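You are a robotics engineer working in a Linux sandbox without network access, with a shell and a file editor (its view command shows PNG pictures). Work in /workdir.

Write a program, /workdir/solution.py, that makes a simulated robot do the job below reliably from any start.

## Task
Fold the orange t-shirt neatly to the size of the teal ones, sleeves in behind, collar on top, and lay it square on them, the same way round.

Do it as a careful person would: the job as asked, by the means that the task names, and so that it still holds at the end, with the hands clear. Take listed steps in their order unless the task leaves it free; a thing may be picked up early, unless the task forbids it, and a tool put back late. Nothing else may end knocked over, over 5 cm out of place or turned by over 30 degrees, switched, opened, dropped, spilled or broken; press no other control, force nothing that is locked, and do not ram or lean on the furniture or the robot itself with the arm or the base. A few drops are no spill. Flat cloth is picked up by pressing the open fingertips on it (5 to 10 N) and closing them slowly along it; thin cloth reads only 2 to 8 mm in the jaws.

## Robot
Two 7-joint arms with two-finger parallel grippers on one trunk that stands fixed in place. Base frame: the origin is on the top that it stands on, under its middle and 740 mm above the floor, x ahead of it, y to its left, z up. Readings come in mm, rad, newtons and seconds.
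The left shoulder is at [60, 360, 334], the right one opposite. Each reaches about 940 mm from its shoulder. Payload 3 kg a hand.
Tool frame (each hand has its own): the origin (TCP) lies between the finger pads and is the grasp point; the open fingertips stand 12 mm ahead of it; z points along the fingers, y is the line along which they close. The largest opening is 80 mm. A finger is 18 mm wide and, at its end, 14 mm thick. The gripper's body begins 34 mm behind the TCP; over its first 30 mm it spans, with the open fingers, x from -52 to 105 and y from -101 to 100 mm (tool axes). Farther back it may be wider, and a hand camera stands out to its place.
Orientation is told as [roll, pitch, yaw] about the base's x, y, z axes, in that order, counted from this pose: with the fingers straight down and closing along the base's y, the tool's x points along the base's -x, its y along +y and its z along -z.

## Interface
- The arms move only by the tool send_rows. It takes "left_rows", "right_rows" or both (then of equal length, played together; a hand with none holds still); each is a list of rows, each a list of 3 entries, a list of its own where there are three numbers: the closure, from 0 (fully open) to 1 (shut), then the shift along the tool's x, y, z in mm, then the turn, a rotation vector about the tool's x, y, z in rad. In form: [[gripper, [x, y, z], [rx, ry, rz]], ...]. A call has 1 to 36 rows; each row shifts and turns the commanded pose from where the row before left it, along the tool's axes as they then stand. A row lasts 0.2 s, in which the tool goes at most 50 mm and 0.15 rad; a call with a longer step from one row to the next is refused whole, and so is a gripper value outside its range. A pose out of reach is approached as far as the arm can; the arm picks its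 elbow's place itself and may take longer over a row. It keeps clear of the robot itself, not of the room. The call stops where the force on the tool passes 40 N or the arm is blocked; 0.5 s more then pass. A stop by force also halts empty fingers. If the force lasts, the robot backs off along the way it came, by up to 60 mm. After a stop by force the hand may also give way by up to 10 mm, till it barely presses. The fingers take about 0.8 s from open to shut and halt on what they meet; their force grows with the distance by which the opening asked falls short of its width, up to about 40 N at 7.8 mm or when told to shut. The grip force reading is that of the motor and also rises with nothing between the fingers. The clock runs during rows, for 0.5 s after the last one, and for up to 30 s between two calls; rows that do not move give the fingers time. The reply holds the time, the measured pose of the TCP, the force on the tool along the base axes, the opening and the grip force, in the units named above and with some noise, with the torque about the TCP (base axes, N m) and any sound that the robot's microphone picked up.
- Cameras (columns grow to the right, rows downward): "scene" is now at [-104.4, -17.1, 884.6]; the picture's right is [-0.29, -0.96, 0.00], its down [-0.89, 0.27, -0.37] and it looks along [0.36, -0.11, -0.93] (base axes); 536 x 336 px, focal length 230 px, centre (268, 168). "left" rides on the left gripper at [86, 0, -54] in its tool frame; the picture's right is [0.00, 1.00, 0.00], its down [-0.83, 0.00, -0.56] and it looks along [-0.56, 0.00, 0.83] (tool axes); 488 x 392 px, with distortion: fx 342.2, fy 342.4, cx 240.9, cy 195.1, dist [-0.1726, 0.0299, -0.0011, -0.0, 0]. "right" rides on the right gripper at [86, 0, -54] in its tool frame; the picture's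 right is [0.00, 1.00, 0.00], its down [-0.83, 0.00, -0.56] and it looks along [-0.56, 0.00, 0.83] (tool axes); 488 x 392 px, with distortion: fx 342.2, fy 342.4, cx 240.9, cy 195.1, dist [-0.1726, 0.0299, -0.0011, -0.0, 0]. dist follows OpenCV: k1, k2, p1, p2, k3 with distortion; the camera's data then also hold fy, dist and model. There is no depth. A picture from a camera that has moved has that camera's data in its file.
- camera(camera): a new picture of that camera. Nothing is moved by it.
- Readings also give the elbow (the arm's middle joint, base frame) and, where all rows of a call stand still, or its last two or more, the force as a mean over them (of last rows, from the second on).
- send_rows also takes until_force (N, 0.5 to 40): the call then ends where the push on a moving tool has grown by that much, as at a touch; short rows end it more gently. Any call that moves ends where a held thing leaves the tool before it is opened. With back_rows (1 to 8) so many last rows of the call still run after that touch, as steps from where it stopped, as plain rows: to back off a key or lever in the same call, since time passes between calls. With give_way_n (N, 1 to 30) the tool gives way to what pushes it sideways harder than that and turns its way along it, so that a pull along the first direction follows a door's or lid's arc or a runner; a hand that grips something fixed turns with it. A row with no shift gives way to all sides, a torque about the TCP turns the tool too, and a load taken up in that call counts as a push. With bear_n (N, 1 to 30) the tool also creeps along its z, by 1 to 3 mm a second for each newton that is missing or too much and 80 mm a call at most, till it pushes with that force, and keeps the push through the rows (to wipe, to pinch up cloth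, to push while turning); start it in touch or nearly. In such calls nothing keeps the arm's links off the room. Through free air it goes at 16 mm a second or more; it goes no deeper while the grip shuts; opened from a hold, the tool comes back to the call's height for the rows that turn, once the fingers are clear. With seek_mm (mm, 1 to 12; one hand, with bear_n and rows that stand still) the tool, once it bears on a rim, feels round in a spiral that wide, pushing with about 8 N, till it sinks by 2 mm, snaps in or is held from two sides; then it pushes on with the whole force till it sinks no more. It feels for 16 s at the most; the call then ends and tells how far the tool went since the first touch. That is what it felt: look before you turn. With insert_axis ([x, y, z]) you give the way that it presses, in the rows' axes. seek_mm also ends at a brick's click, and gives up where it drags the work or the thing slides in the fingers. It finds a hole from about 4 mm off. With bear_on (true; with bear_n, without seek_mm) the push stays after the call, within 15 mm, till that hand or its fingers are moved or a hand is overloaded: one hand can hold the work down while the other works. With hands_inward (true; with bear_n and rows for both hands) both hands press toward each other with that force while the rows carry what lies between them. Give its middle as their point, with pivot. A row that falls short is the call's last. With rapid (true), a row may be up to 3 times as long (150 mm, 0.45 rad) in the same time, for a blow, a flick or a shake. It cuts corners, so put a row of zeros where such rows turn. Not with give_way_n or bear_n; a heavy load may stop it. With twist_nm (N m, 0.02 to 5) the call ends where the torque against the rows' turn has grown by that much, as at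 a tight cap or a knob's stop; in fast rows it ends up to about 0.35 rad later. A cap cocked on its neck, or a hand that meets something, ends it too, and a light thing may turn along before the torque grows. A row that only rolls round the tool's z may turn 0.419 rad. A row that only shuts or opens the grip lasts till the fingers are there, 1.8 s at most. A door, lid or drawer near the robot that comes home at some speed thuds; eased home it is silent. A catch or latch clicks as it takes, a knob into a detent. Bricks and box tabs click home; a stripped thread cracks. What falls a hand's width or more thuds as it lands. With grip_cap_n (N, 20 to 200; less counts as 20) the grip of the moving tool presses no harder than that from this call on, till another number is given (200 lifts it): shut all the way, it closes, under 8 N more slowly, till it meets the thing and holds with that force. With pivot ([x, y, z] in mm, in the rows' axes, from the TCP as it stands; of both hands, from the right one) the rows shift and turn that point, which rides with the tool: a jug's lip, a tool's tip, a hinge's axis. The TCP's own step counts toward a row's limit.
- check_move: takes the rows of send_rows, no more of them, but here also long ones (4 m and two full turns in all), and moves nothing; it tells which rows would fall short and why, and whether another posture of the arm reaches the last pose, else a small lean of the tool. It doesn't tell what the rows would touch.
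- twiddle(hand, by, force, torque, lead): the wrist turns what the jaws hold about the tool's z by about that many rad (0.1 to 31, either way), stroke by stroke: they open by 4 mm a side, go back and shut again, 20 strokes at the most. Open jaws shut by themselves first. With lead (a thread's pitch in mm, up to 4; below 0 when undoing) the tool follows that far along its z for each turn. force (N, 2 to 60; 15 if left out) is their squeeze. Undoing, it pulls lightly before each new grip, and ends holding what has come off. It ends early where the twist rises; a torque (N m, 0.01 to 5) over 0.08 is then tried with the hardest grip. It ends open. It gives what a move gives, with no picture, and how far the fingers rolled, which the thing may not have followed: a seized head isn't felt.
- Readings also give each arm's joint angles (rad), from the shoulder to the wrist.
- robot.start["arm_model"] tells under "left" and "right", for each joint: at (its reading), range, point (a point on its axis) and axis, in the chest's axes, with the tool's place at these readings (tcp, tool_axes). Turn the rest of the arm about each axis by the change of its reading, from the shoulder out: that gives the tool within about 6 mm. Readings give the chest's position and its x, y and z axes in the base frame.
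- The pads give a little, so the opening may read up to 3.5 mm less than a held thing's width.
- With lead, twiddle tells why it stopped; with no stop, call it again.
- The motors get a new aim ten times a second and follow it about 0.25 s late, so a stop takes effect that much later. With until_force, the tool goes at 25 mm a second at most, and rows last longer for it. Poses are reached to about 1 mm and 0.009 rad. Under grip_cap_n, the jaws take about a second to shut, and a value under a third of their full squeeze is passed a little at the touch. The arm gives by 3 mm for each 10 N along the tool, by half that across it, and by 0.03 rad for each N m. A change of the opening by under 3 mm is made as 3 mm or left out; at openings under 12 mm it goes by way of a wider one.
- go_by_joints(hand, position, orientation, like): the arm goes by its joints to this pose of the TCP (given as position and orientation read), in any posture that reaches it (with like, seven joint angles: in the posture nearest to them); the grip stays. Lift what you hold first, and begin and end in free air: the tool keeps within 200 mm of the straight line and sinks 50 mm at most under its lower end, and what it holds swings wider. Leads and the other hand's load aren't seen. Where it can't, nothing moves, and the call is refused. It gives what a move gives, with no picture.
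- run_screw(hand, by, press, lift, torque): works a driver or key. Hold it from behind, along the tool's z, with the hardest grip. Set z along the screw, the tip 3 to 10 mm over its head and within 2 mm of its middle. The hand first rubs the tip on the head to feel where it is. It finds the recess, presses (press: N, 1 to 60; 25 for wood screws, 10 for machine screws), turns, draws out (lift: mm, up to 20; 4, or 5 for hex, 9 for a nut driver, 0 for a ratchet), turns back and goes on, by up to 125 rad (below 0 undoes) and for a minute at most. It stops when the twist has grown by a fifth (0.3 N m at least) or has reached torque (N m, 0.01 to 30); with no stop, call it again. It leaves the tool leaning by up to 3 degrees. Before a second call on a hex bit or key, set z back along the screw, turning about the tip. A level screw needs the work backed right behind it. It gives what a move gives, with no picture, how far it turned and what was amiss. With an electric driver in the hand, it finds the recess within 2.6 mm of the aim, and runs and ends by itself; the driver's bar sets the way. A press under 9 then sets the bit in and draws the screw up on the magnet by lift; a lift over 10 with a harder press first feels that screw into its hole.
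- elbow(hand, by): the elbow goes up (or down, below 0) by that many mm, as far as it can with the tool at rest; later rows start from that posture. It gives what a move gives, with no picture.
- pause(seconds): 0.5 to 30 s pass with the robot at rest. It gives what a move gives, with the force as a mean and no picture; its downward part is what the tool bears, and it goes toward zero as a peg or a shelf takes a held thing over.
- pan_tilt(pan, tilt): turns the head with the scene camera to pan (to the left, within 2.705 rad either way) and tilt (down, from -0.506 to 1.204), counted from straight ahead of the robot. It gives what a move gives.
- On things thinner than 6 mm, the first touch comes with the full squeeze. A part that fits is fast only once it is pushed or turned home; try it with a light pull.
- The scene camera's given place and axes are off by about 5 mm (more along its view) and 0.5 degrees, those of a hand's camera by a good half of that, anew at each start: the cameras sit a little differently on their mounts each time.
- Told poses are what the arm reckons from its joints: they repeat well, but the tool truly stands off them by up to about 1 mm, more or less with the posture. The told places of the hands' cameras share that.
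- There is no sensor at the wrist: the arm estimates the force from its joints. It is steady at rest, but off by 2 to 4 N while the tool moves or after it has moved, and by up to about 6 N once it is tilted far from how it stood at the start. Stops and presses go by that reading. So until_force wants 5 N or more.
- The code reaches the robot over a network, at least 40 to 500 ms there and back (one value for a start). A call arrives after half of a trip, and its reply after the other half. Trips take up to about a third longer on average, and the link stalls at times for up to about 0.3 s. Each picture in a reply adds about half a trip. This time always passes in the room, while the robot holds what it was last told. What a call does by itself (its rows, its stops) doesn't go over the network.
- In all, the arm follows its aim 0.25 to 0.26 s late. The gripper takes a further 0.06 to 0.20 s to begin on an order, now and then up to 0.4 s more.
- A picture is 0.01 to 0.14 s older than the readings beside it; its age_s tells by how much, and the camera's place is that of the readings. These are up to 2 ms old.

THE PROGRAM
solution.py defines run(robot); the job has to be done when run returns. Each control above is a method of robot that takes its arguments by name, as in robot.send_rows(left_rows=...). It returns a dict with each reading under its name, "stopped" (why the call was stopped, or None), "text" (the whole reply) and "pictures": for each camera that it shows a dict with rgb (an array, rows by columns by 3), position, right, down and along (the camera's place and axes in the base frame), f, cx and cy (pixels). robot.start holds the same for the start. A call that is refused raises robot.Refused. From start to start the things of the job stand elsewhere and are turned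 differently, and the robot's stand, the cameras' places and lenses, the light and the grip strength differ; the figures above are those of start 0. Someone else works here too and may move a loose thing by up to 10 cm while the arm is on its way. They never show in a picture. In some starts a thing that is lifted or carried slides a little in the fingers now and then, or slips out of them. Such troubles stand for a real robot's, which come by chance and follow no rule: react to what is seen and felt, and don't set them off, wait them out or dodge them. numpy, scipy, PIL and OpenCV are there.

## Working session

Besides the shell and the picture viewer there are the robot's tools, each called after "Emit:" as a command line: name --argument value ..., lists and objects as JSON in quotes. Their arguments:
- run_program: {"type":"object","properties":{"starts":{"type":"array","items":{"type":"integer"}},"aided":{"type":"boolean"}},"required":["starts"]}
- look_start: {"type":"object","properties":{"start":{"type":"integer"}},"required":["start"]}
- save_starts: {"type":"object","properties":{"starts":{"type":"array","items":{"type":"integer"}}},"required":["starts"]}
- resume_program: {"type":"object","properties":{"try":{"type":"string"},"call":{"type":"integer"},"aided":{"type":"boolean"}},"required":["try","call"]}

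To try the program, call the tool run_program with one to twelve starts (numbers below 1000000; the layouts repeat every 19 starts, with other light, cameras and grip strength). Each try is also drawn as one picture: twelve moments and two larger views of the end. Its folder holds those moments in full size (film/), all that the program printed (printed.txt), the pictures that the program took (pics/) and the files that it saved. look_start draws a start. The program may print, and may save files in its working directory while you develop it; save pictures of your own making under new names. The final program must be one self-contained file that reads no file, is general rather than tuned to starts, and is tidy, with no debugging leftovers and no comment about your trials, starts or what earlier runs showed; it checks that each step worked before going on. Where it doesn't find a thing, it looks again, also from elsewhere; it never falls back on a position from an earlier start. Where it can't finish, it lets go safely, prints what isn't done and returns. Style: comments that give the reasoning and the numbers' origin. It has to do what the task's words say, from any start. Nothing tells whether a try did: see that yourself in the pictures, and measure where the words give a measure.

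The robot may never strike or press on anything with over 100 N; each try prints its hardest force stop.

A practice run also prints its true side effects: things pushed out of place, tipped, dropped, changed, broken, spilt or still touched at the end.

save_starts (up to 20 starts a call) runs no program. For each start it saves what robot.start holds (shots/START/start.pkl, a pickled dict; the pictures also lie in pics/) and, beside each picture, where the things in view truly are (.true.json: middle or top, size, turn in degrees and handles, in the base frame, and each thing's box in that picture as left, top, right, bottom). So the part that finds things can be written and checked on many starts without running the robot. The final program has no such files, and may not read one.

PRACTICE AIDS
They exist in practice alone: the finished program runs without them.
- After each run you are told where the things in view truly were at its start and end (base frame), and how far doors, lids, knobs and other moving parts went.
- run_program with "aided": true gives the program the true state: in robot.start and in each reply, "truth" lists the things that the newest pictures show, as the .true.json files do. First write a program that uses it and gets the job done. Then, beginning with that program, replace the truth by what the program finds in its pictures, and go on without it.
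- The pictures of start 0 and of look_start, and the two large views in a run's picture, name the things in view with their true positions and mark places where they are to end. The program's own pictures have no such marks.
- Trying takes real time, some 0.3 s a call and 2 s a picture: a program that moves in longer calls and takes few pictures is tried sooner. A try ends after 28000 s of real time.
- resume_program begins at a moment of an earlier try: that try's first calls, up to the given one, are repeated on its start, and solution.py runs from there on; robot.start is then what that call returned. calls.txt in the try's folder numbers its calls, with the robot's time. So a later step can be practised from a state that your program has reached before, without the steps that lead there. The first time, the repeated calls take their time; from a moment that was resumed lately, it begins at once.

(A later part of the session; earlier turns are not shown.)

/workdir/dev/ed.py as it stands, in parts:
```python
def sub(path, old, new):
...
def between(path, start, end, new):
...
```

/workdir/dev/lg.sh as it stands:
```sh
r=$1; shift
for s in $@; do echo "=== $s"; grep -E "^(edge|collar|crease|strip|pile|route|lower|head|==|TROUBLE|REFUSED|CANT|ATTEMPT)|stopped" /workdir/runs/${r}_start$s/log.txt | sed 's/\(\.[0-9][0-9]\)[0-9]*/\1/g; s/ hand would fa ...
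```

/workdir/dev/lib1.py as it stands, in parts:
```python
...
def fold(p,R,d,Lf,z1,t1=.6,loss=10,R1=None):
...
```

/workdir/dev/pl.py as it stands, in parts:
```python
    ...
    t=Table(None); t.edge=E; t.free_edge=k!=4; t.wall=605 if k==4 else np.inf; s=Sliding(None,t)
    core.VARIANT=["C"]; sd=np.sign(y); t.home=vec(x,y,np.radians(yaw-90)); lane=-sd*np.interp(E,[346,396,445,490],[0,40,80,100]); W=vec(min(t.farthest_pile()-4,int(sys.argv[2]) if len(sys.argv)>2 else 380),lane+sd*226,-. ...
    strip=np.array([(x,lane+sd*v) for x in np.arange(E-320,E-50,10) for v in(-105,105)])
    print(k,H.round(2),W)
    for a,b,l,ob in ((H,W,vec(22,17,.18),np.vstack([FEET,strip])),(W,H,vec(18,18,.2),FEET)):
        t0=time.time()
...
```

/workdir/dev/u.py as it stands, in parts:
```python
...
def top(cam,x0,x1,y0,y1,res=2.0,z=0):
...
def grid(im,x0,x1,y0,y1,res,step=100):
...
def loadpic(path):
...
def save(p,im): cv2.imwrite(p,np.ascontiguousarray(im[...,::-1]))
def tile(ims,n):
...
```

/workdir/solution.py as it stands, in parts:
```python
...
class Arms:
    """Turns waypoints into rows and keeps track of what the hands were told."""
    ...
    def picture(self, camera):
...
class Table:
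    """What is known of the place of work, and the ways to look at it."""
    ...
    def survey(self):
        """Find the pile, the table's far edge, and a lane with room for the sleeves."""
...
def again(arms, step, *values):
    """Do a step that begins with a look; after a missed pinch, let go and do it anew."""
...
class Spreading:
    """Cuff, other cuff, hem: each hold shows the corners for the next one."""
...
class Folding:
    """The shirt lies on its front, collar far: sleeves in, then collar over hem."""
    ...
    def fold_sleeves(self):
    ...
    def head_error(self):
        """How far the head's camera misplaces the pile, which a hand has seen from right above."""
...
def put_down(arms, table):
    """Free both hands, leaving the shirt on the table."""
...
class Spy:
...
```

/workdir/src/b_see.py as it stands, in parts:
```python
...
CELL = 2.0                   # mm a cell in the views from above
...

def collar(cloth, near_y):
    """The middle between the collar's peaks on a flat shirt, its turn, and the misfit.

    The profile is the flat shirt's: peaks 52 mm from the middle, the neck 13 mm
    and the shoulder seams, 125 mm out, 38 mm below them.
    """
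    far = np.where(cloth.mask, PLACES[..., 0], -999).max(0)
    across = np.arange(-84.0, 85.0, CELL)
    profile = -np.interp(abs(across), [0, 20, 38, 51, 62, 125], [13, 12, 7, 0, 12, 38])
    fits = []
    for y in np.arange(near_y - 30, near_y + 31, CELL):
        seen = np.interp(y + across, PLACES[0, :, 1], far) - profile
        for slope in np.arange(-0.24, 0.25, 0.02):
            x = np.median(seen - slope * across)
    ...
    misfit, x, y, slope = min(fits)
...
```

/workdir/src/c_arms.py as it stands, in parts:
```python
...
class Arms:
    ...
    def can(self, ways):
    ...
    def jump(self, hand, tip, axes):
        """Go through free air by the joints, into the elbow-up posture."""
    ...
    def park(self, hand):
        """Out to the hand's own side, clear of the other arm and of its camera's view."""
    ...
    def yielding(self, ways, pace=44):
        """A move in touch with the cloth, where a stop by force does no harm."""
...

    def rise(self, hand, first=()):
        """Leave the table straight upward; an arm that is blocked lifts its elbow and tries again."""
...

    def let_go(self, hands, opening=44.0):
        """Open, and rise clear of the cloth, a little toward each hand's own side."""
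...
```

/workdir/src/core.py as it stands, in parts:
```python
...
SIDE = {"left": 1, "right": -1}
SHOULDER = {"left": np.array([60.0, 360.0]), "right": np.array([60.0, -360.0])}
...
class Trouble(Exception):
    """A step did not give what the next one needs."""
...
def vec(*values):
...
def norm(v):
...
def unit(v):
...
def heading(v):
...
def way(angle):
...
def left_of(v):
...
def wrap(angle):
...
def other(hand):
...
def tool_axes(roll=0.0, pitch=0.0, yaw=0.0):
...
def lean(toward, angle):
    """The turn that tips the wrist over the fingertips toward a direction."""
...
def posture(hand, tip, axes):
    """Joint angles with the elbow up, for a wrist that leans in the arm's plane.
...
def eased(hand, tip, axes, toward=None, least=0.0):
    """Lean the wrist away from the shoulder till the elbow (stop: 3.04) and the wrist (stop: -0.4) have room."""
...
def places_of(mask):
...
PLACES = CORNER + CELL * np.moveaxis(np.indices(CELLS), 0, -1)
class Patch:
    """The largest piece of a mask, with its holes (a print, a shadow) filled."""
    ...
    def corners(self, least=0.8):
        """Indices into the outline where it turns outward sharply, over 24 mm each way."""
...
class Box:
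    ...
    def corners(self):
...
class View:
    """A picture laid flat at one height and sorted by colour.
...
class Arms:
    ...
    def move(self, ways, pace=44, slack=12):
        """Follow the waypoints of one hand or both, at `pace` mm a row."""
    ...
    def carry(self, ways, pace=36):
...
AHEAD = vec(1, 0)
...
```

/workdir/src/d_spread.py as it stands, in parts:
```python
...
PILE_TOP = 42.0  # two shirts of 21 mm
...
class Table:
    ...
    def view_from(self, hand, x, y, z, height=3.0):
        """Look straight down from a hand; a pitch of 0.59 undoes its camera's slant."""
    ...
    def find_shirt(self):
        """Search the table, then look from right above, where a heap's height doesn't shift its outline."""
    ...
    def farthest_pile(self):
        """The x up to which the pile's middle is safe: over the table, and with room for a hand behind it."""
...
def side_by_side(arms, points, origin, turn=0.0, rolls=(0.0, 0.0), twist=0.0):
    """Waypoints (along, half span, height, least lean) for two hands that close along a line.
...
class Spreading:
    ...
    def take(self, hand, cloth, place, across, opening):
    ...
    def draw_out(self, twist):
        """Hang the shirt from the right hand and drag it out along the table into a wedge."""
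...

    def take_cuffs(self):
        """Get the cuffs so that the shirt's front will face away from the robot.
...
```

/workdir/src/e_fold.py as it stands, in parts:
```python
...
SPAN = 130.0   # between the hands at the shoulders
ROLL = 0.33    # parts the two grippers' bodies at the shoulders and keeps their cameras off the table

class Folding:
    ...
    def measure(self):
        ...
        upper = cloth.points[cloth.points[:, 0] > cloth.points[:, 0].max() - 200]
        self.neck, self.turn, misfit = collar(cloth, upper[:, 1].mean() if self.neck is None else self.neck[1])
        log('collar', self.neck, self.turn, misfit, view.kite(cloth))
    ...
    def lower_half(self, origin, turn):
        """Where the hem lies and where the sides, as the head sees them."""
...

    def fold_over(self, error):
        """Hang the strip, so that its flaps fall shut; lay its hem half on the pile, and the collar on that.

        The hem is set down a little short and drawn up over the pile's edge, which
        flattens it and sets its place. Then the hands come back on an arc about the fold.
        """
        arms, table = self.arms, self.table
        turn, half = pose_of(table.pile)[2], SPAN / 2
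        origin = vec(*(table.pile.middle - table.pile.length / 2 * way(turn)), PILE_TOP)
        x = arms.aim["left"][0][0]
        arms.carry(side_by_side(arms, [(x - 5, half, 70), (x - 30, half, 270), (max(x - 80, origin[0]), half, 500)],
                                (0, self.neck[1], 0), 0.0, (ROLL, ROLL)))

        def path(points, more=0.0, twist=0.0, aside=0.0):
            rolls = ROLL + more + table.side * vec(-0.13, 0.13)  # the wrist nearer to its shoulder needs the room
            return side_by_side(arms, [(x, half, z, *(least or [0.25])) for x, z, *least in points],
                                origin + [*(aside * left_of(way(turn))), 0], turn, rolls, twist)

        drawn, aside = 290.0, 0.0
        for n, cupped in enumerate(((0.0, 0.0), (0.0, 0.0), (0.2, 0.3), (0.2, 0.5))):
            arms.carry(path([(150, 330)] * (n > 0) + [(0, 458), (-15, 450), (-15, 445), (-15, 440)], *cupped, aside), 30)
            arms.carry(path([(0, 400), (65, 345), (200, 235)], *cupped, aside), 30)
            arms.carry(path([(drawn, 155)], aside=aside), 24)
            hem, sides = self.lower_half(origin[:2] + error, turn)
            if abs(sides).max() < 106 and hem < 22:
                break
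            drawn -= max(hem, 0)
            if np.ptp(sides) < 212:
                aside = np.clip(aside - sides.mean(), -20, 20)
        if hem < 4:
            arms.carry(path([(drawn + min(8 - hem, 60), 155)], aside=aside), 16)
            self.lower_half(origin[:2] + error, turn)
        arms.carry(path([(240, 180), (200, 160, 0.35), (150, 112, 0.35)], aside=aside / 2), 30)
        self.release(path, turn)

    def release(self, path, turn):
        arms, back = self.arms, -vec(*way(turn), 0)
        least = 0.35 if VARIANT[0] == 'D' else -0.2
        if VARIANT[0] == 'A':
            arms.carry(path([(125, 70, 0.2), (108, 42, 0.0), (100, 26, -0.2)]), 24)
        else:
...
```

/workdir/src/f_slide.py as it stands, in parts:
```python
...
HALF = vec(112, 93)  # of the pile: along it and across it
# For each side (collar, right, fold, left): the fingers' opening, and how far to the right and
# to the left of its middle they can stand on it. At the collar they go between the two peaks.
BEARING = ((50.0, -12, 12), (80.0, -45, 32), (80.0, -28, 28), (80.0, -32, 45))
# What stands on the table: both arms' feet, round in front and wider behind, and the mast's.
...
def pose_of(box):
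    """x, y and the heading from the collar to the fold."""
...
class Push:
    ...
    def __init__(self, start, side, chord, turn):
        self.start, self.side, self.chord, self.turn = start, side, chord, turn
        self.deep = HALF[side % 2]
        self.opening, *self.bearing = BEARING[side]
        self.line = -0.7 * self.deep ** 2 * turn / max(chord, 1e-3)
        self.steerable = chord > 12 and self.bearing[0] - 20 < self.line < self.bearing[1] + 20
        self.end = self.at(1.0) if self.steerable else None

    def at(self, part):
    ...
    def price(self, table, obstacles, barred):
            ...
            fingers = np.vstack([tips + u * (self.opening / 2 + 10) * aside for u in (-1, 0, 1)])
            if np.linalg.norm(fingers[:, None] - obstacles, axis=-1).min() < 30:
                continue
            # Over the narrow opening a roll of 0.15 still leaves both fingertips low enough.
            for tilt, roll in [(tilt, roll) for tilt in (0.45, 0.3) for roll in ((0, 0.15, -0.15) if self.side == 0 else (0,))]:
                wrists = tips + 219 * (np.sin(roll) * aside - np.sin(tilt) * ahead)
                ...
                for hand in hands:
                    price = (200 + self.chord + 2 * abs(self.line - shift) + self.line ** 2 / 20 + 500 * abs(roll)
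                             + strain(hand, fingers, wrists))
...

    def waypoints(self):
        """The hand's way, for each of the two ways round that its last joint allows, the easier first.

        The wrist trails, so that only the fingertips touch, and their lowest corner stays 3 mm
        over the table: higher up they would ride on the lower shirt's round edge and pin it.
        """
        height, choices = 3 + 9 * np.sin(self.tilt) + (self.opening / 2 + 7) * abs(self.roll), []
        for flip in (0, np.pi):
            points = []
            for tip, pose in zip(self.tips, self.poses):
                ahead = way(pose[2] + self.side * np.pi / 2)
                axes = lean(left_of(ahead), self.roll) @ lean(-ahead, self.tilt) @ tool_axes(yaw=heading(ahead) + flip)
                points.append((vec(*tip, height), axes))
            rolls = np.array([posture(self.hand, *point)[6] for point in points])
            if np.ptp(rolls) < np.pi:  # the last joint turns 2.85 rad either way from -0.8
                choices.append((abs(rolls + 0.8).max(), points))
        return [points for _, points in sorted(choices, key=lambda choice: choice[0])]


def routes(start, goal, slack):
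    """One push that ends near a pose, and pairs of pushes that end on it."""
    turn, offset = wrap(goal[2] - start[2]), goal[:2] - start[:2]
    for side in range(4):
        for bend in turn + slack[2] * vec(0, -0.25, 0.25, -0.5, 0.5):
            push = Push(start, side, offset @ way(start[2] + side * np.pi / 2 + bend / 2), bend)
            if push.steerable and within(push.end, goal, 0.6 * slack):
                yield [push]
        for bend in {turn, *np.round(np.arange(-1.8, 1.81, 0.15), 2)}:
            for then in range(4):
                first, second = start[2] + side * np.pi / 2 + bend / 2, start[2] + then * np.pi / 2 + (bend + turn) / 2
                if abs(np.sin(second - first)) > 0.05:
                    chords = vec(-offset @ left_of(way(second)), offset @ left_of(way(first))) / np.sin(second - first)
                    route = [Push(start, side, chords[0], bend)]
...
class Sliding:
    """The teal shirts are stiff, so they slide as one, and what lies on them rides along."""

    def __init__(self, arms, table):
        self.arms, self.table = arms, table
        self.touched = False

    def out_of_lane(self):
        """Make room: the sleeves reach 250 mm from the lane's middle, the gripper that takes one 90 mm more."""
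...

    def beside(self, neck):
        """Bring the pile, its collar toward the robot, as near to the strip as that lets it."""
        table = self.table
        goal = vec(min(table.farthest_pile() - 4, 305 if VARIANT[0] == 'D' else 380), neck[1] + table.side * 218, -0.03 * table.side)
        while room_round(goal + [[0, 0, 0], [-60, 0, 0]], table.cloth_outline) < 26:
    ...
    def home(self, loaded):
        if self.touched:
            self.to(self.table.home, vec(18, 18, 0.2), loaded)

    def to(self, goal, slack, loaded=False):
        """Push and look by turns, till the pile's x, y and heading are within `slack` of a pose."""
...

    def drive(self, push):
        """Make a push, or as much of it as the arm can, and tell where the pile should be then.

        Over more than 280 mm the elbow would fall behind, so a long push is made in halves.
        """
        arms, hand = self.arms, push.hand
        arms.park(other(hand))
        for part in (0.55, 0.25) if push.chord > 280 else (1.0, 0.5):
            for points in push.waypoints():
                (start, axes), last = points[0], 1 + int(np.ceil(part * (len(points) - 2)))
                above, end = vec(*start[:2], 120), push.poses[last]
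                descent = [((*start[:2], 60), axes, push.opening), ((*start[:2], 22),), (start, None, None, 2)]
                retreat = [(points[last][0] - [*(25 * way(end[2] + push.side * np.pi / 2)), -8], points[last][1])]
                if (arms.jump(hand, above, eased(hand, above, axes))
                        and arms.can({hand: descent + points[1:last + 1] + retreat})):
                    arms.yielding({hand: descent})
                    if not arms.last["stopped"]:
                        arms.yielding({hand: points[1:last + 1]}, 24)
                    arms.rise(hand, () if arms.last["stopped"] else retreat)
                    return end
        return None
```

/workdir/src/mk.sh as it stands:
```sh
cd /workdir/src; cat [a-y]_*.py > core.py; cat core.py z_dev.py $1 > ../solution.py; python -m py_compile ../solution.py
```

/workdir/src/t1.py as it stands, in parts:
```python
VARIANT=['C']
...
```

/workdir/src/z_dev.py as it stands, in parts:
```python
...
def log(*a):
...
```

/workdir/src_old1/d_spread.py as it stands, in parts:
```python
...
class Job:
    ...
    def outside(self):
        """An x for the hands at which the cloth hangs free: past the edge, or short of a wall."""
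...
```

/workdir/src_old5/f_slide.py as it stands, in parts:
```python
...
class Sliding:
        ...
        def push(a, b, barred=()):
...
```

View /tmp/m0.png

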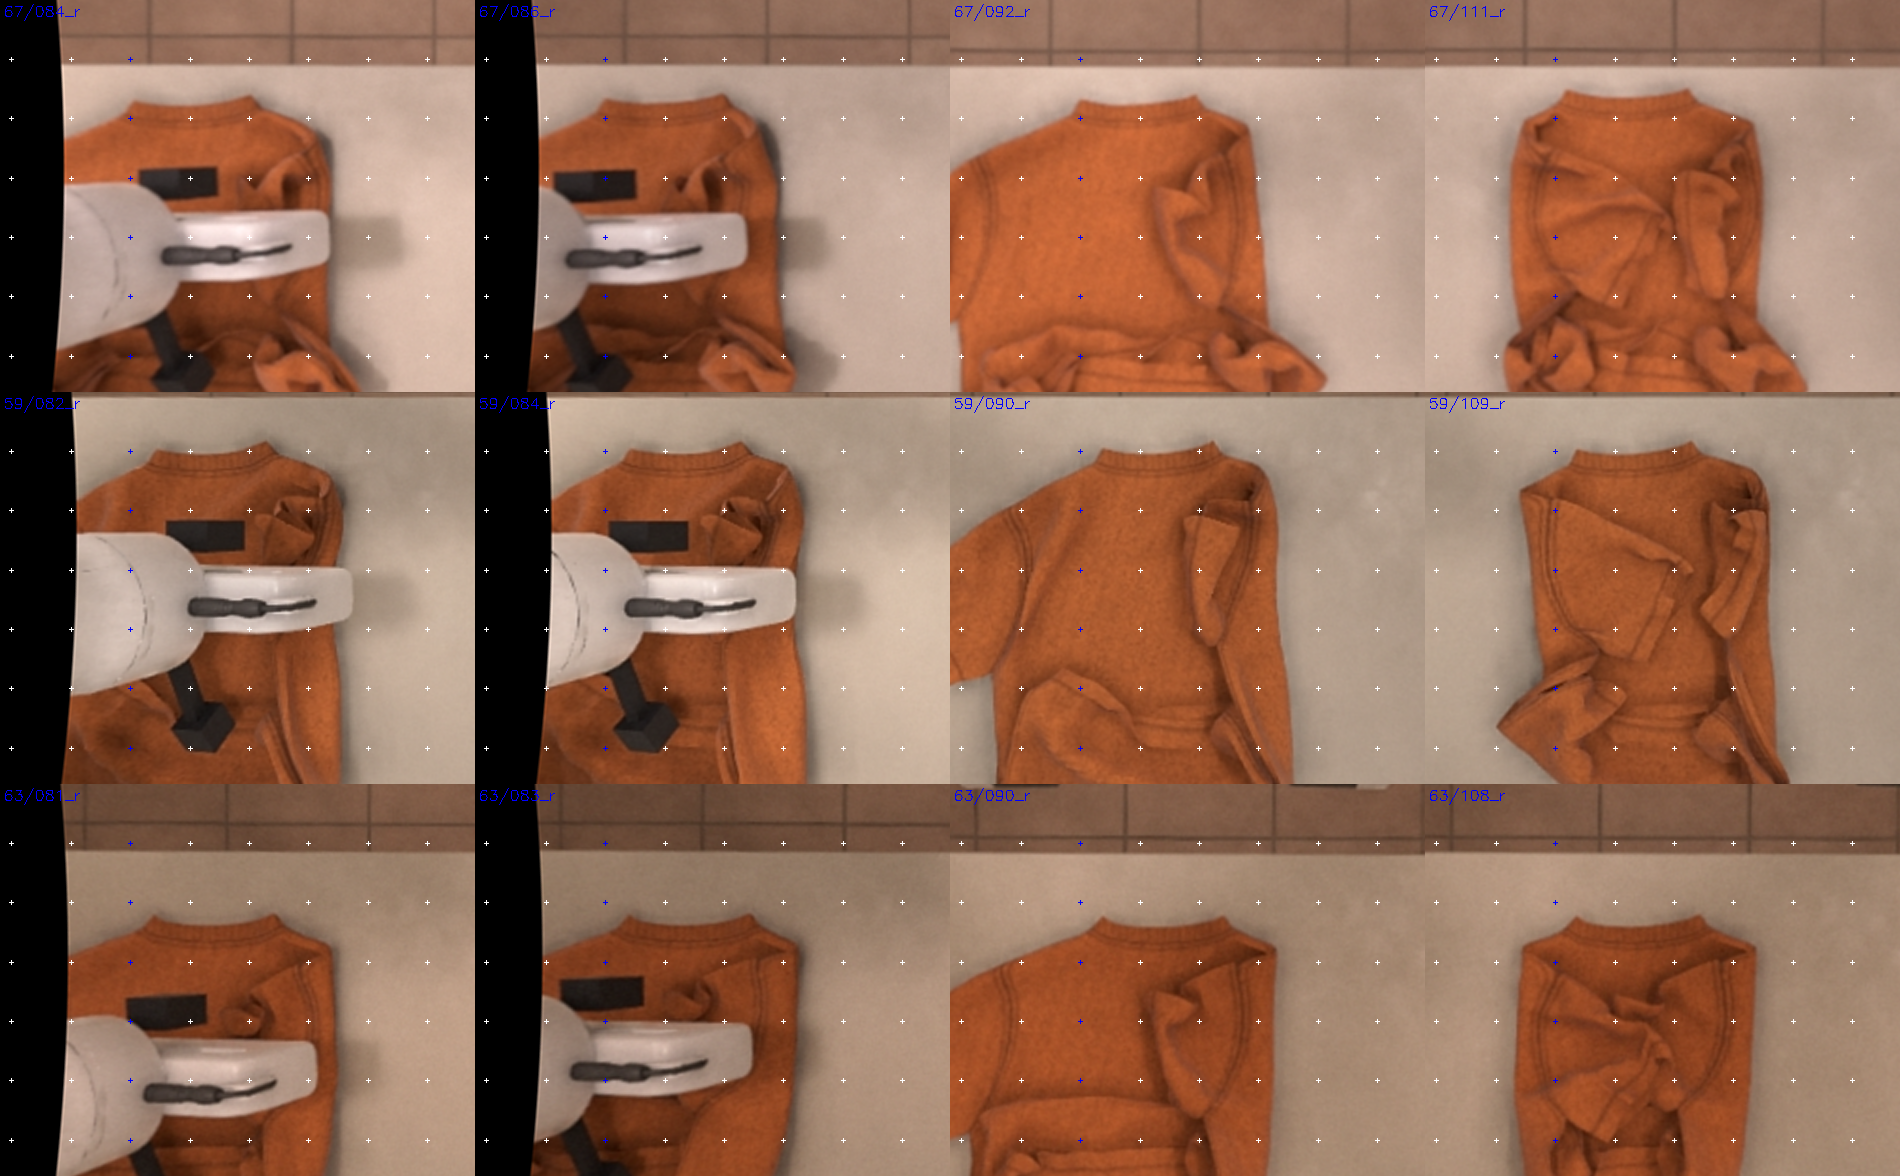

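```bash
cd /workdir/dev; cat ed.py; cat > /tmp/e1.py <<'EOF'
import sys; sys.path.insert(0,'/workdir/dev')
from ed import *
# ---- collar in any direction
between('b_see.py','def collar(','\0','') if False else None
s=open('/workdir/src/b_see.py').read()
i=s.index('def collar(')
s=s[:i]+'''def collar(cloth, near, ahead):
    """The middle between the collar's peaks, the heading from the hem to it, and the misfit.

    It is sought at the cloth's end in the direction `ahead`, up to 30 mm beside
    `near`. The profile is the flat shirt's: peaks 52 mm from the middle, the neck
    13 mm and the shoulder seams, 125 mm out, 38 mm below them.
    """
    offsets = cloth.points - near
    columns = np.clip(np.rint(offsets @ left_of(ahead) / CELL).astype(int) + 60, 0, 120)
    far = np.full(121, -999.0)
    np.maximum.at(far, columns, offsets @ ahead)
    across = np.arange(-42, 43) * CELL
    profile = -np.interp(abs(across), [0, 20, 38, 51, 62, 125], [13, 12, 7, 0, 12, 38])
    fits = []
    for shift in range(-15, 16):
        seen = far[18 + shift:103 + shift] - profile
        for slope in np.arange(-0.24, 0.25, 0.02):
            x = np.median(seen - slope * across)
            fits.append((np.minimum(abs(seen - slope * across - x), 25).mean(), x, shift * CELL, slope))
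    misfit, x, y, slope = min(fits)
    return near + x * ahead + y * left_of(ahead), heading(ahead) - np.arctan(slope), misfit
'''
open('/workdir/src/b_see.py','w').write(s)
sub('e_fold.py','collar(cloth, upper[:, 1].mean() if self.neck is None else self.neck[1])','collar(cloth, upper.mean(0) if self.neck is None else self.neck, AHEAD)')

# ---- arms: drop rise
s=open('/workdir/src/c_arms.py').read()
i=s.index('    def rise('); j=s.index('    def let_go(')
open('/workdir/src/c_arms.py','w').write(s[:i]+s[j:])

# ---- pusher
sub('f_slide.py','''# For each side (collar, right, fold, left): the fingers' opening, and how far to the right and
# to the left of its middle they can stand on it. At the collar they go between the two peaks.
BEARING = ((50.0, -12, 12), (80.0, -45, 32), (80.0, -28, 28), (80.0, -32, 45))''',
'''# For each side (collar, right, fold, left): the distance from the pile's middle at which the fingers
# meet it, their opening, and how far to the right and to the left of its middle they can stand on it.
# At the collar they go, shut, into the hollow between the two peaks.
BEARING = ((112, 0.0, 0, 0), (93, 80.0, -45, 32), (97, 80.0, -28, 28), (88, 80.0, -32, 45))''')
sub('f_slide.py','''        self.deep = HALF[side % 2]
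        self.opening, *self.bearing = BEARING[side]
''','''        self.deep, self.opening, *self.bearing = BEARING[side]
''')
sub('f_slide.py','''        self.steerable = chord > 12 and self.bearing[0] - 20 < self.line < self.bearing[1] + 20
''','''        spread = 4 + self.opening / 5
        self.steerable = chord > 12 and self.bearing[0] - spread < self.line < self.bearing[1] + spread
''')
sub('f_slide.py','''            # Over the narrow opening a roll of 0.15 still leaves both fingertips low enough.
            for tilt, roll in [(tilt, roll) for tilt in (0.45, 0.3) for roll in ((0, 0.15, -0.15) if self.side == 0 else (0,))]:''',
'''            # Shut fingers may lean sideways too, which keeps the wrist away from its shoulder.
            for tilt, roll in [(tilt, roll) for tilt in (0.45, 0.3) for roll in ((0,) if self.opening else (0, 0.35, -0.35))]:''')
sub('f_slide.py','+ 500 * abs(roll)','+ 100 * abs(roll)')
s=open('/workdir/src/f_slide.py').read()
i=s.index('    def waypoints('); j=s.index('def routes(')
s=s[:i]+'''    def waypoints(self):
        """The hand's way, for each of the two ways round that its last joint allows, the easier first.

        The wrist trails, so that only the fingertips touch, and their lowest corner stays 2 mm
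        over the table: higher up they would ride on the lower shirt's round edge and pin it.
        """
        height, choices = 2 + 9 * np.sin(self.tilt) + 14 * abs(self.roll), []
        for flip in (0, np.pi):
            points, joints = [], []
            for tip, pose in zip(self.tips, self.poses):
                ahead = way(pose[2] + self.side * np.pi / 2)
                axes = lean(left_of(ahead), self.roll) @ lean(-ahead, self.tilt) @ tool_axes(yaw=heading(ahead) + flip)
                points.append((vec(*tip, height), axes))
                # The last joint turns 2.85 rad either way from -0.8; trailing across the arm's plane takes up to 0.6 of that.
                across = SIDE[self.hand] * left_of(unit(tip - SHOULDER[self.hand])) @ ahead
                joints.append(posture(self.hand, *points[-1])[6] + 0.8 + 0.6 * across)
            if np.ptp(joints) < np.pi:
                choices.append((np.abs(joints).max() + 0.5 * (flip == 0), points))  # behind, the camera hangs low
        return [points for _, points in sorted(choices, key=lambda choice: choice[0])]


def aloft(hand, tip, axes, ahead):
    """Two waypoints up from the table, for a hand that has the pile `ahead` of it.

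    Rising, the wrist nears its shoulder; so it also draws away to where it has room, 340 mm from it.
    """
    out = (tip - 219 * axes[:, 2])[:2] - SHOULDER[hand]
    away = unit(out - max(out @ ahead, 0) * ahead) * max(340 - norm(out), 0)
    return [((*(tip[:2] + away / 2), 55), axes), ((*(tip[:2] + away), 125), axes)]


'''+s[j:]
i=s.index('    def drive(')
s=s[:i]+'''    def drive(self, push):
        """Make a push, or as much of it as the arm can, and tell where the pile should be then.

        Over more than 280 mm the elbow would fall behind, and shut fingers don't
        hold the pile straight for more than 140; so long pushes are made in parts.
        """
        arms, hand = self.arms, push.hand
        arms.park(other(hand))
        most = 1 / np.ceil(push.chord / (280 if push.opening else 140))
        for part in (most, most / 2):
            for points in push.waypoints():
                last = 1 + int(np.ceil(part * (len(points) - 2)))
                first_ahead, ahead = (way(push.poses[i][2] + push.side * np.pi / 2) for i in (0, last))
                (start, axes), (half_up, above) = points[0], aloft(hand, *points[0], first_ahead)
                descent = [(*half_up, push.opening), ((*start[:2], 22),), (start, None, None, 2)]

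                def retreat(tip, axes):
                    tip = tip - [*(25 * ahead), -8]
                    return [(tip, axes, max(push.opening, 44.0), 2)] + aloft(hand, tip, axes, ahead)

                if arms.jump(hand, *above) and arms.can({hand: descent + points[1:last + 1] + retreat(*points[last])}):
                    arms.yielding({hand: descent})
                    if not arms.last["stopped"]:
                        arms.yielding({hand: points[1:last + 1]}, 24)
                    arms.yielding({hand: retreat(*arms.aim[hand])})
                    return push.poses[last]
        return None
'''
open('/workdir/src/f_slide.py','w').write(s)
sub('f_slide.py',"305 if VARIANT[0] == 'D' else 380","max(table.edge - 145, 315)")
sub('f_slide.py',"self.to(self.table.home, vec(18, 18, 0.2), loaded)","self.to(self.table.home, vec(20, 20, 0.24), loaded)")
EOF
python /tmp/e1.py; cd ../src; sh mk.sh t1.py; cd ../dev; sed -i 's/int(sys.argv\[2\]) if len(sys.argv)>2 else 380/max(E-145,315)/; s/vec(18,18,.2)/vec(20,20,.24)/' pl.py; python pl.py
```

```text
def sub(path, old, new):
    path='/workdir/src/'+path
    s=open(path).read()
    assert s.count(old)==1, (path, old[:60], s.count(old))
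    open(path,'w').write(s.replace(old,new))
def between(path, start, end, new):
    path='/workdir/src/'+path
    s=open(path).read()
    assert s.count(start)==1, (path,start,s.count(start))
    i=s.index(start); j=s.index(end,i+1) if end else len(s)
    open(path,'w').write(s[:i]+new+s[j:])
0 [ 2.90e+02  2.64e+02 -3.00e-02] [ 3.51e+02  1.26e+02 -3.00e-02]
    route 921 [('l', 3, 0.3, 0, 136, [285.26, 128.13, -0.03]), ('r', 0, 0.3, 0, 66, [351.0, 126.0, -0.03])]
    route 601 [('l', 1, 0.45, 0, 136, [355.08, 261.89, -0.03]), ('l', 2, 0.45, 0, 65, [290.0, 264.0, -0.03])]
1 [2.89e+02 4.72e+02 5.00e-02] [ 3.48e+02  1.26e+02 -3.00e-02]
    route 1100 [('l', 3, 0.45, 0, 344, [292.85, 127.65, -0.03]), ('r', 0, 0.3, 0, 55, [348.0, 126.0, -0.03])]
    route 799 [('l', 1, 0.45, 0, 350, [332.25, 475.74, 0.12]), ('l', 2, 0.45, 0, 43, [289.0, 472.0, 0.05])]
2 [2.92e+02 4.31e+02 2.00e-02] [ 3.43000000e+02  1.26888889e+02 -3.00000000e-02]
    route 1062 [('l', 3, 0.45, 0, 303, [290.1, 128.48, -0.03]), ('r', 0, 0.3, 0, 53, [343.0, 126.89, -0.03])]
    route 758 [('l', 1, 0.45, 0, 305, [344.91, 431.92, 0.02]), ('l', 2, 0.45, 0, 53, [292.0, 431.0, 0.02])]
3 [282.   493.    -0.52] [ 3.51e+02  1.26e+02 -3.00e-02]
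    route 903 [('l', 0, 0.45, 0.35, 172, [430.85, 407.06, -0.52]), ('l', 3, 0.45, 0, 292, [351.0, 126.0, -0.03])]
    route 859 [('l', 1, 0.45, 0, 315, [407.41, 435.97, -0.33]), ('l', 2, 0.45, 0, 138, [282.0, 493.0, -0.52])]
5 [3.35e+02 3.28e+02 1.70e-01] [ 3.45e+02  1.26e+02 -3.00e-02]
    route 405 [('l', 3, 0.45, 0, 202, [340.51, 125.88, -0.12])]
    route 402 [('l', 1, 0.45, 0, 202, [342.52, 328.09, 0.05])]
6 [2.90e+02 4.08e+02 1.90e-01] [ 3.1500000e+02  1.4844898e+02 -3.0000000e-02]
    route 524 [('l', 3, 0.45, 0, 261, [305.23, 147.88, -0.07])]
    route 461 [('l', 1, 0.45, 0, 260, [301.72, 408.6, 0.13])]
7 [ 1.35e+02  5.70e+02 -4.90e-01] [ 2.80e+02  2.26e+02 -3.00e-02]
    route 1331 [('l', 0, 0.45, 0.35, 160, [276.27, 494.88, -0.49]), ('l', 3, 0.45, 0, 90, [266.06, 405.47, 0.26]), ('l', 3, 0.45, 0, 180, [278.77, 225.91, -0.12])]
    route 1062 [('r', 1, 0.45, 0, 303, [289.1, 529.11, -0.03]), ('l', 2, 0.45, 0, 159, [135.0, 570.0, -0.49])]
8 [ 2.76e+02  4.72e+02 -1.40e-01] [ 3.45e+02  1.26e+02 -3.00e-02]
    route 1320 [('l', 3, 0.45, 0, 90, [276.93, 382.0, 0.16]), ('l', 1, 0.45, 0, 84, [245.17, 460.3, 0.61]), ('l', 3, 0.45, 0, 349, [345.0, 126.0, -0.03])]
    route 823 [('l', 1, 0.45, 0, 339, [355.18, 465.27, -0.03]), ('l', 2, 0.45, 0, 79, [276.0, 472.0, -0.14])]
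9 [ 3.12e+02  2.53e+02 -2.00e-02] [ 3.49e+02  1.26e+02 -3.00e-02]
    route 808 [('l', 3, 0.45, 0, 126, [309.01, 127.2, -0.03]), ('r', 0, 0.3, 0, 40, [349.0, 126.0, -0.03])]
    route 566 [('l', 2, 0.45, 0, 39, [309.8, 126.93, -0.02]), ('l', 1, 0.45, 0, 126, [312.0, 253.0, -0.02])]
10 [ 2.74e+02  4.95e+02 -5.00e-02] [ 3.15000000e+02  1.45111111e+02 -3.00000000e-02]
    route 1150 [('l', 3, 0.3, 0, 348, [255.79, 147.55, -0.05]), ('r', 0, 0.3, 0, 59, [315.0, 145.11, -0.03])]
    route 845 [('l', 1, 0.45, 0, 348, [325.44, 492.88, -0.03]), ('l', 2, 0.45, 0, 51, [274.0, 495.0, -0.05])]
11 [3.06e+02 4.83e+02 2.10e-01] [ 3.44000000e+02  1.26444444e+02 -3.00000000e-02]
    route 579 [('l', 3, 0.45, 0, 359, [338.12, 125.92, -0.03])]
    route 559 [('l', 1, 0.45, 0, 359, [311.88, 483.53, 0.21])]
12 [215.  160.   -0.4] [ 3.1500000e+02  1.8355102e+02 -3.0000000e-02]
     there is no way to slide the pile
    route 596 [('l', 3, 0.45, 0, 59, [304.48, 125.73, -0.33]), ('l', 2, 0.45, 0, 96, [215.0, 160.0, -0.4])]
13 [ 3.00e+02  4.84e+02 -3.80e-01] [ 3.42000000e+02  1.27333333e+02 -3.00000000e-02]
    route 893 [('l', 0, 0.45, 0.35, 116, [407.76, 440.46, -0.38]), ('l', 3, 0.3, 0, 320, [342.0, 127.33, -0.03])]
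    route 831 [('l', 1, 0.45, 0, 336, [377.23, 461.63, -0.18]), ('l', 2, 0.45, 0, 80, [300.0, 484.0, -0.38])]
14 [ 8.10e+01  5.86e+02 -3.30e-01] [ 3.15e+02  1.86e+02 -3.00e-02]
    route 1280 [('l', 0, 0.45, 0.35, 250, [317.38, 504.61, -0.33]), ('l', 3, 0.45, 0, 110, [305.73, 395.71, 0.12]), ('l', 3, 0.45, 0, 210, [315.0, 186.0, -0.03])]
    route 1129 [('l', 1, 0.45, 0, 377, [298.03, 562.95, 0.12]), ('l', 2, 0.45, 0, 218, [81.0, 586.0, -0.33])]
15 [ 1.67e+02  5.44e+02 -1.40e-01] [ 3.15e+02  1.86e+02 -3.00e-02]
    route 1067 [('l', 0, 0.45, 0.35, 160, [325.44, 521.73, -0.14]), ('l', 3, 0.3, 0, 336, [304.54, 186.65, 0.01])]
    route 963 [('l', 1, 0.45, 0, 345, [325.34, 530.54, -0.03]), ('l', 2, 0.45, 0, 159, [167.0, 544.0, -0.14])]
16 [2.81e+02 4.09e+02 3.10e-01] [ 3.49e+02  1.26e+02 -3.00e-02]
    route 931 [('l', 3, 0.45, 0, 159, [330.16, 257.7, 0.31]), ('l', 3, 0.3, 0, 133, [349.0, 126.0, -0.03])]
    route 496 [('l', 1, 0.45, 0, 291, [290.62, 410.97, 0.43])]
17 [ 2.42e+02  5.75e+02 -2.00e-02] [ 3.15e+02  1.46e+02 -3.00e-02]
    route 1002 [('l', 0, 0.45, 0.35, 83, [325.15, 573.55, -0.02]), ('l', 3, 0.45, 0, 428, [315.0, 146.0, -0.03])]
    route 956 [('l', 1, 0.45, 0, 432, [295.56, 577.75, 0.12]), ('l', 2, 0.45, 0, 54, [242.0, 575.0, -0.02])]
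18 [2.86e+02 4.03e+02 3.00e-02] [ 3.15000000e+02  1.50081633e+02 -3.00000000e-02]
    route 938 [('l', 3, 0.45, 0, 252, [286.62, 150.93, -0.03]), ('r', 0, 0.3, 0, 28, [315.0, 150.08, -0.03])]
    route 681 [('l', 2, 0.45, 0, 28, [286.62, 150.93, -0.03]), ('r', 1, 0.45, 0, 252, [286.0, 403.0, 0.03])]
4 [ 170.  -167.    -3.3] [ 3.56e+02 -1.26e+02  3.00e-02]
     there is no way to slide the pile
    route 1580 [('r', 1, 0.45, 0, 160, [253.33, -3.28, 1.36]), ('r', 2, 0.45, 0, 72, [254.59, -74.85, 1.81]), ('l', 1, 0.45, 0, 125, [170.0, -167.0, 2.98])]
```

```bash
cat > /tmp/e2.py <<'EOF'
import sys; sys.path.insert(0,'/workdir/dev')
from ed import *
between('e_fold.py','    def fold_over(self, error):',None,'''    def fold_over(self, error):
        """Hang the strip, so that its flaps fall shut; lay its hem half on the pile, and the collar on that.

        The hem is set down a little short and drawn up over the pile's edge, which
        flattens it and sets its place. Then the hands come back on an arc about the fold.
        """
        arms, table = self.arms, self.table
        turn, half = pose_of(table.pile)[2], SPAN / 2
        origin = vec(*(table.pile.middle - table.pile.length / 2 * way(turn)), PILE_TOP)
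        x = arms.aim["left"][0][0]
        arms.carry(side_by_side(arms, [(x - 5, half, 70), (x - 30, half, 270), (max(x - 60, origin[0]), half, 500, 0.45)],
                                (0, self.neck[1], 0), 0.0, (ROLL, ROLL)))

        def follow(points, pace, aside=0.0, more=0.0, twist=0.0):
            """Points: from the pile's near edge, over its top, and the wrists' least lean."""
            rolls = ROLL + more + table.side * vec(-0.13, 0.13)  # the wrist nearer to its shoulder needs the room
            arms.carry(side_by_side(arms, [(x, half, z, least) for x, z, least in points],
                                    origin + [*(aside * left_of(way(turn))), 0], turn, rolls, twist), pace)

        short, aside = 5.0, 0.0
        for n, cupped in enumerate(((0.0, 0.0), (0.0, 0.0), (0.2, 0.3), (0.2, 0.5))):
            # Leaning far ahead, the wrists keep the elbows from swinging back off the table.
            follow([(150, 330, 0.4)] * (n > 0) + [(15 - short, 458, 0.6)] + [(-short, z, 0.6) for z in (450, 445, 440)],
                   30, aside, *cupped)
            follow([(15 - short, 400, 0.55), (70, 345, 0.45)], 30, aside, *cupped)
            follow([(200, 235, 0.3), (TAUT + HEM - 8, 155, 0.25)], 26, aside / 4)
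            hem, sides = self.lower_half(origin[:2] + error, turn)
            if abs(sides).max() < 103 and hem < HEM + 16:
                break
            short += max(hem - HEM, 0)
            if np.ptp(sides) < 212:
                aside = np.clip(aside - sides.mean(), -24, 24)
        if hem < HEM - 8:
            follow([(TAUT + HEM - 8 + min(HEM - hem, 50), 155, 0.25)], 16, aside / 4)
            self.lower_half(origin[:2] + error, turn)
        follow([(250, 180, 0.25), (205, 160, 0.35), (150, 112, 0.35)], 30)
        follow([(110, 72, 0.35), (84, 46, 0.35), (66, 33, 0.35)], 24)
        back = -vec(*way(turn), 0)
        arms.yielding({hand: [(arms.aim[hand][0] + 18 * back + [0, 0, 5], None, 60.0, 4), (None,)] for hand in SIDE})
        clear = {hand: arms.aim[hand][0] + [10, side * 20, 110] for hand, side in SIDE.items()}
        arms.move({hand: [(tip - [10, side * 17, 55],), (tip, eased(hand, tip, arms.aim[hand][1], AHEAD))]
                   for (hand, side), tip in zip(SIDE.items(), clear.values())}, slack=60)

    def stroke(self, height):
        """The pinches leave the shoulders curled up: two open fingers brush them flat toward the collar."""
        arms, pile = self.arms, self.table.pile
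        hand = "right" if self.table.side > 0 else "left"
        arms.park(other(hand))
        axes = lean(-pile.top, 0.15) @ tool_axes(yaw=heading(pile.top))
        points = [(vec(*(pile.middle + along * pile.top), PILE_TOP + z), axes, 80.0) for along, z in
                  ((0, 110), (0, height + 16), (25, height), (140, height - 4), (140, 110))]
        if not arms.jump(hand, *points[0][:2]):
            raise Trouble("the %s hand can't reach the collar" % hand)
        arms.yielding({hand: points[:4]}, 20)
        arms.yielding({hand: points[4:]})

    def faults(self):
        """How the folded shirt differs from the pile under it, in mm at each of its four edges."""
        pile = self.table.pile
        view = self.table.view_from("right" if self.table.side > 0 else "left", *pile.middle, 400, PILE_TOP + 18)
        cloth = Patch(view.orange)
        offsets = cloth.points - pile.middle
        edges = [np.percentile(offsets @ d, 99.8) - size for d, size in
                 ((pile.top, 117), (-pile.top, 110), (pile.side, 93), (-pile.side, 93))]
        neck, turn, misfit = collar(cloth, pile.middle, pile.top)
        log('edges', np.round(edges), 'collar', np.round([(neck - pile.middle) @ pile.top, (neck - pile.middle) @ pile.side]),
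            round(wrap(turn - heading(pile.top)), 2), round(misfit, 1))
        return edges
''')
sub('e_fold.py','''ROLL = 0.33 ''','''HEM = 20.0     # from the pile's near edge: the collar then hides the hem, and the fold comes over the far edge
TAUT = 324.0   # from the hem to hands that drag the strip 155 mm over the pile
ROLL = 0.33 ''')
sub('d_spread.py','''    def take_cuffs(self):''','''    def drag_aside(self):
        """Pull the shirt off the pile, or out of whatever state a failed try left, by a pinch well inside it."""
        view, cloth = self.table.find_shirt()
        depth = CELL * ndimage.distance_transform_edt(cloth.mask & (PLACES[..., 0] < self.table.edge))
        level = np.minimum(depth, abs(self.table.pile.outside(PLACES)) - 10)  # both fingers on the pile, or off it
        places = places_of(level >= min(level.max(), 40))
        place = places[np.argmin(np.linalg.norm(places - [300, self.table.lane], axis=1))]
        self.take("right", cloth, place, AHEAD, 60)
        self.draw_out(0.0)
        self.arms.let_go(["right"])

    def take_cuffs(self):''')
between('f_slide.py','    def out_of_lane(self):','    def beside(','''    def lack(self):
        """The sleeves reach 250 mm from the lane's middle, the gripper that takes one 90 mm more."""
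        table = self.table
        return 330 - (table.side * (table.pile.corners()[:, 1] - table.lane)).min()

    def out_of_lane(self):
        table, pose = self.table, pose_of(self.table.pile)
        x = np.clip(pose[0], 290, table.farthest_pile() - 20)
        self.to(vec(x, pose[1] + table.side * (self.lack() + 30), pose[2]), vec(45, 30, 0.3))

''')
sub('f_slide.py','''    def __init__(self, arms, table):
        self.arms, self.table = arms, table
        self.touched = False''','''    def __init__(self, arms, table):
        self.arms, self.table = arms, table
        self.touched = False''')
EOF
python /tmp/e2.py; cd /workdir; ls shots | tr '\n' ' '; cd dev; python - <<'EOF'
from u import *
import glob
ims=[]
for s in (4,7,12,9):
    c=loadpic(glob.glob(f'/workdir/shots/{s}/pics/*scene.png')[0]); box=(-260,700,-700,800); res=1500/940
    im=np.ascontiguousarray(grid(top(c,*box,res,0),*box,res,100)); cv2.putText(im,str(s),(3,16),0,.5,(0,0,255),1); ims.append(im)
save('/tmp/m0.png',tile(ims,2))
EOF
```

```text
0 1 10 11 12 13 14 15 16 17 18 2 3 4 5 6 7 8 9 
```

View /tmp/m0.png

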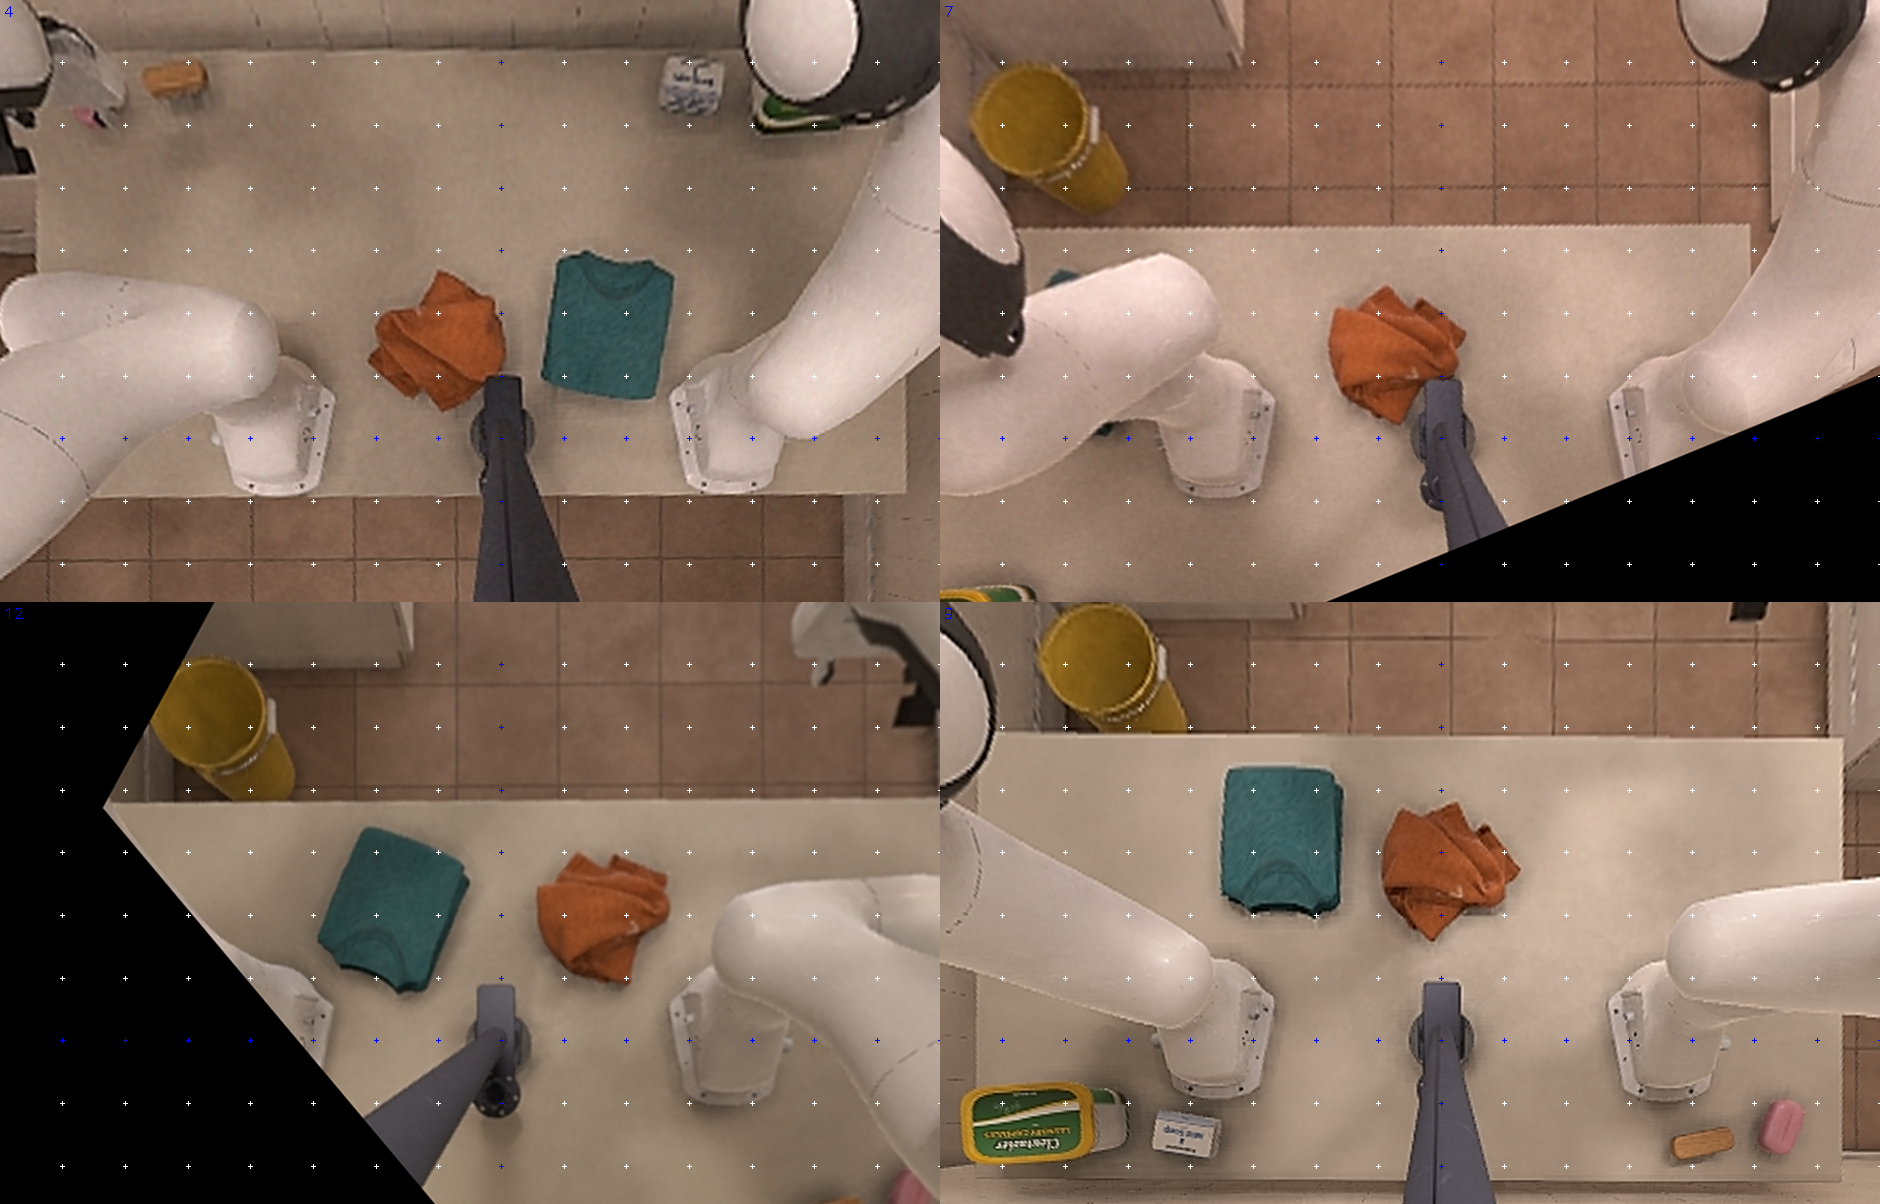

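```bash
cd /workdir/src; python - <<'EOF'
import sys; sys.path.insert(0,'/workdir/dev')
from ed import *
sub('f_slide.py','obstacles, axis=-1).min() < 30:','obstacles, axis=-1).min() < 20:')
EOF
cat > t1.py <<'EOF'

def run(robot):
    a=Arms(Spy(robot)); t=Table(a); s=Sliding(a,t); f=Folding(a,t); sp=Spreading(a,t)
    t.survey(); log('edge',t.edge,t.free_edge,t.lane,t.pile.middle)
    for n in range(2):
        try:
            if n: sp.drag_aside(); log('== aside')
            if s.lack()>0:
                t.cloth_outline=t.find_shirt()[1].outline; s.out_of_lane(); log('== out')
            if n and a.last['time']>130: break
            sp.run(); log('== flat')
            f=Folding(a,t); f.fold_sleeves(); log('== sleeves')
            s.beside(f.neck); log('== beside')
            e=f.head_error()
            again(a,f.take_shoulders); f.fold_over(e); f.faults(); log('== folded')
            f.stroke(32); f.faults(); f.stroke(24); f.faults()
            break
        except Trouble as e:
            log('TROUBLE',e); a.picture('scene'); put_down(a,t)
    try:
        s.home(True); log('== home')
    except Trouble as e:
        log('TROUBLE',e); a.picture('scene')
EOF
sed -i 's/(edge|collar/(edge|collar/' ../dev/lg.sh; sh mk.sh t1.py; python -m pyflakes ../solution.py 2>/dev/null | head; grep -n "VARIANT" ../solution.py
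```

```text
(no output)
```

```bash
cd /workdir/dev; python - <<'EOF'
import sys; sys.path.insert(0,'/workdir/src')
from u import loadpic
from core import *
for s,n in ((63,69),(67,72),(68,112)):
    v=View(loadpic(f'/workdir/runs/063_start{s}/pics/{n:03d}_right.png')); c=Patch(v.orange)
    upper = c.points[c.points[:, 0] > c.points[:, 0].max() - 200]
    print(collar(c,upper.mean(0),AHEAD))
for s,n,p in ((63,163,(301.7,161.8,-.08)),(67,189,(380.7,172.7,.06)),(68,170,(390,181.6,.06)),(62,188,(385,162,0))):
    v=View(loadpic(f'/workdir/runs/063_start{s}/pics/{n:03d}_left.png'),60); c=Patch(v.orange)
    print(collar(c,vec(*p[:2]),-way(p[2])))
EOF
```

```text
(array([389.42857143, -66.49416681]), np.float64(1.1102230246251565e-16), np.float64(1.9105339105339112))
(array([416.53230769, -53.62060347]), np.float64(0.039978687123290134), np.float64(3.885763021292433))
(array([458.57538462, -86.95577178]), np.float64(0.019997333973150636), np.float64(1.426550599727072))
(array([180.27939267, 167.52159   ]), np.float64(3.1612613060809553), np.float64(5.339699564889357))
(array([266.21452852, 181.85146013]), np.float64(-3.1415208087110007), np.float64(3.566086521890077))
(array([286.28506264, 151.32636062]), np.float64(-2.9034997153585955), np.float64(4.235945892967456))
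(array([280.22461538, 154.        ]), np.float64(-3.061762667877556), np.float64(6.481091614268086))
```

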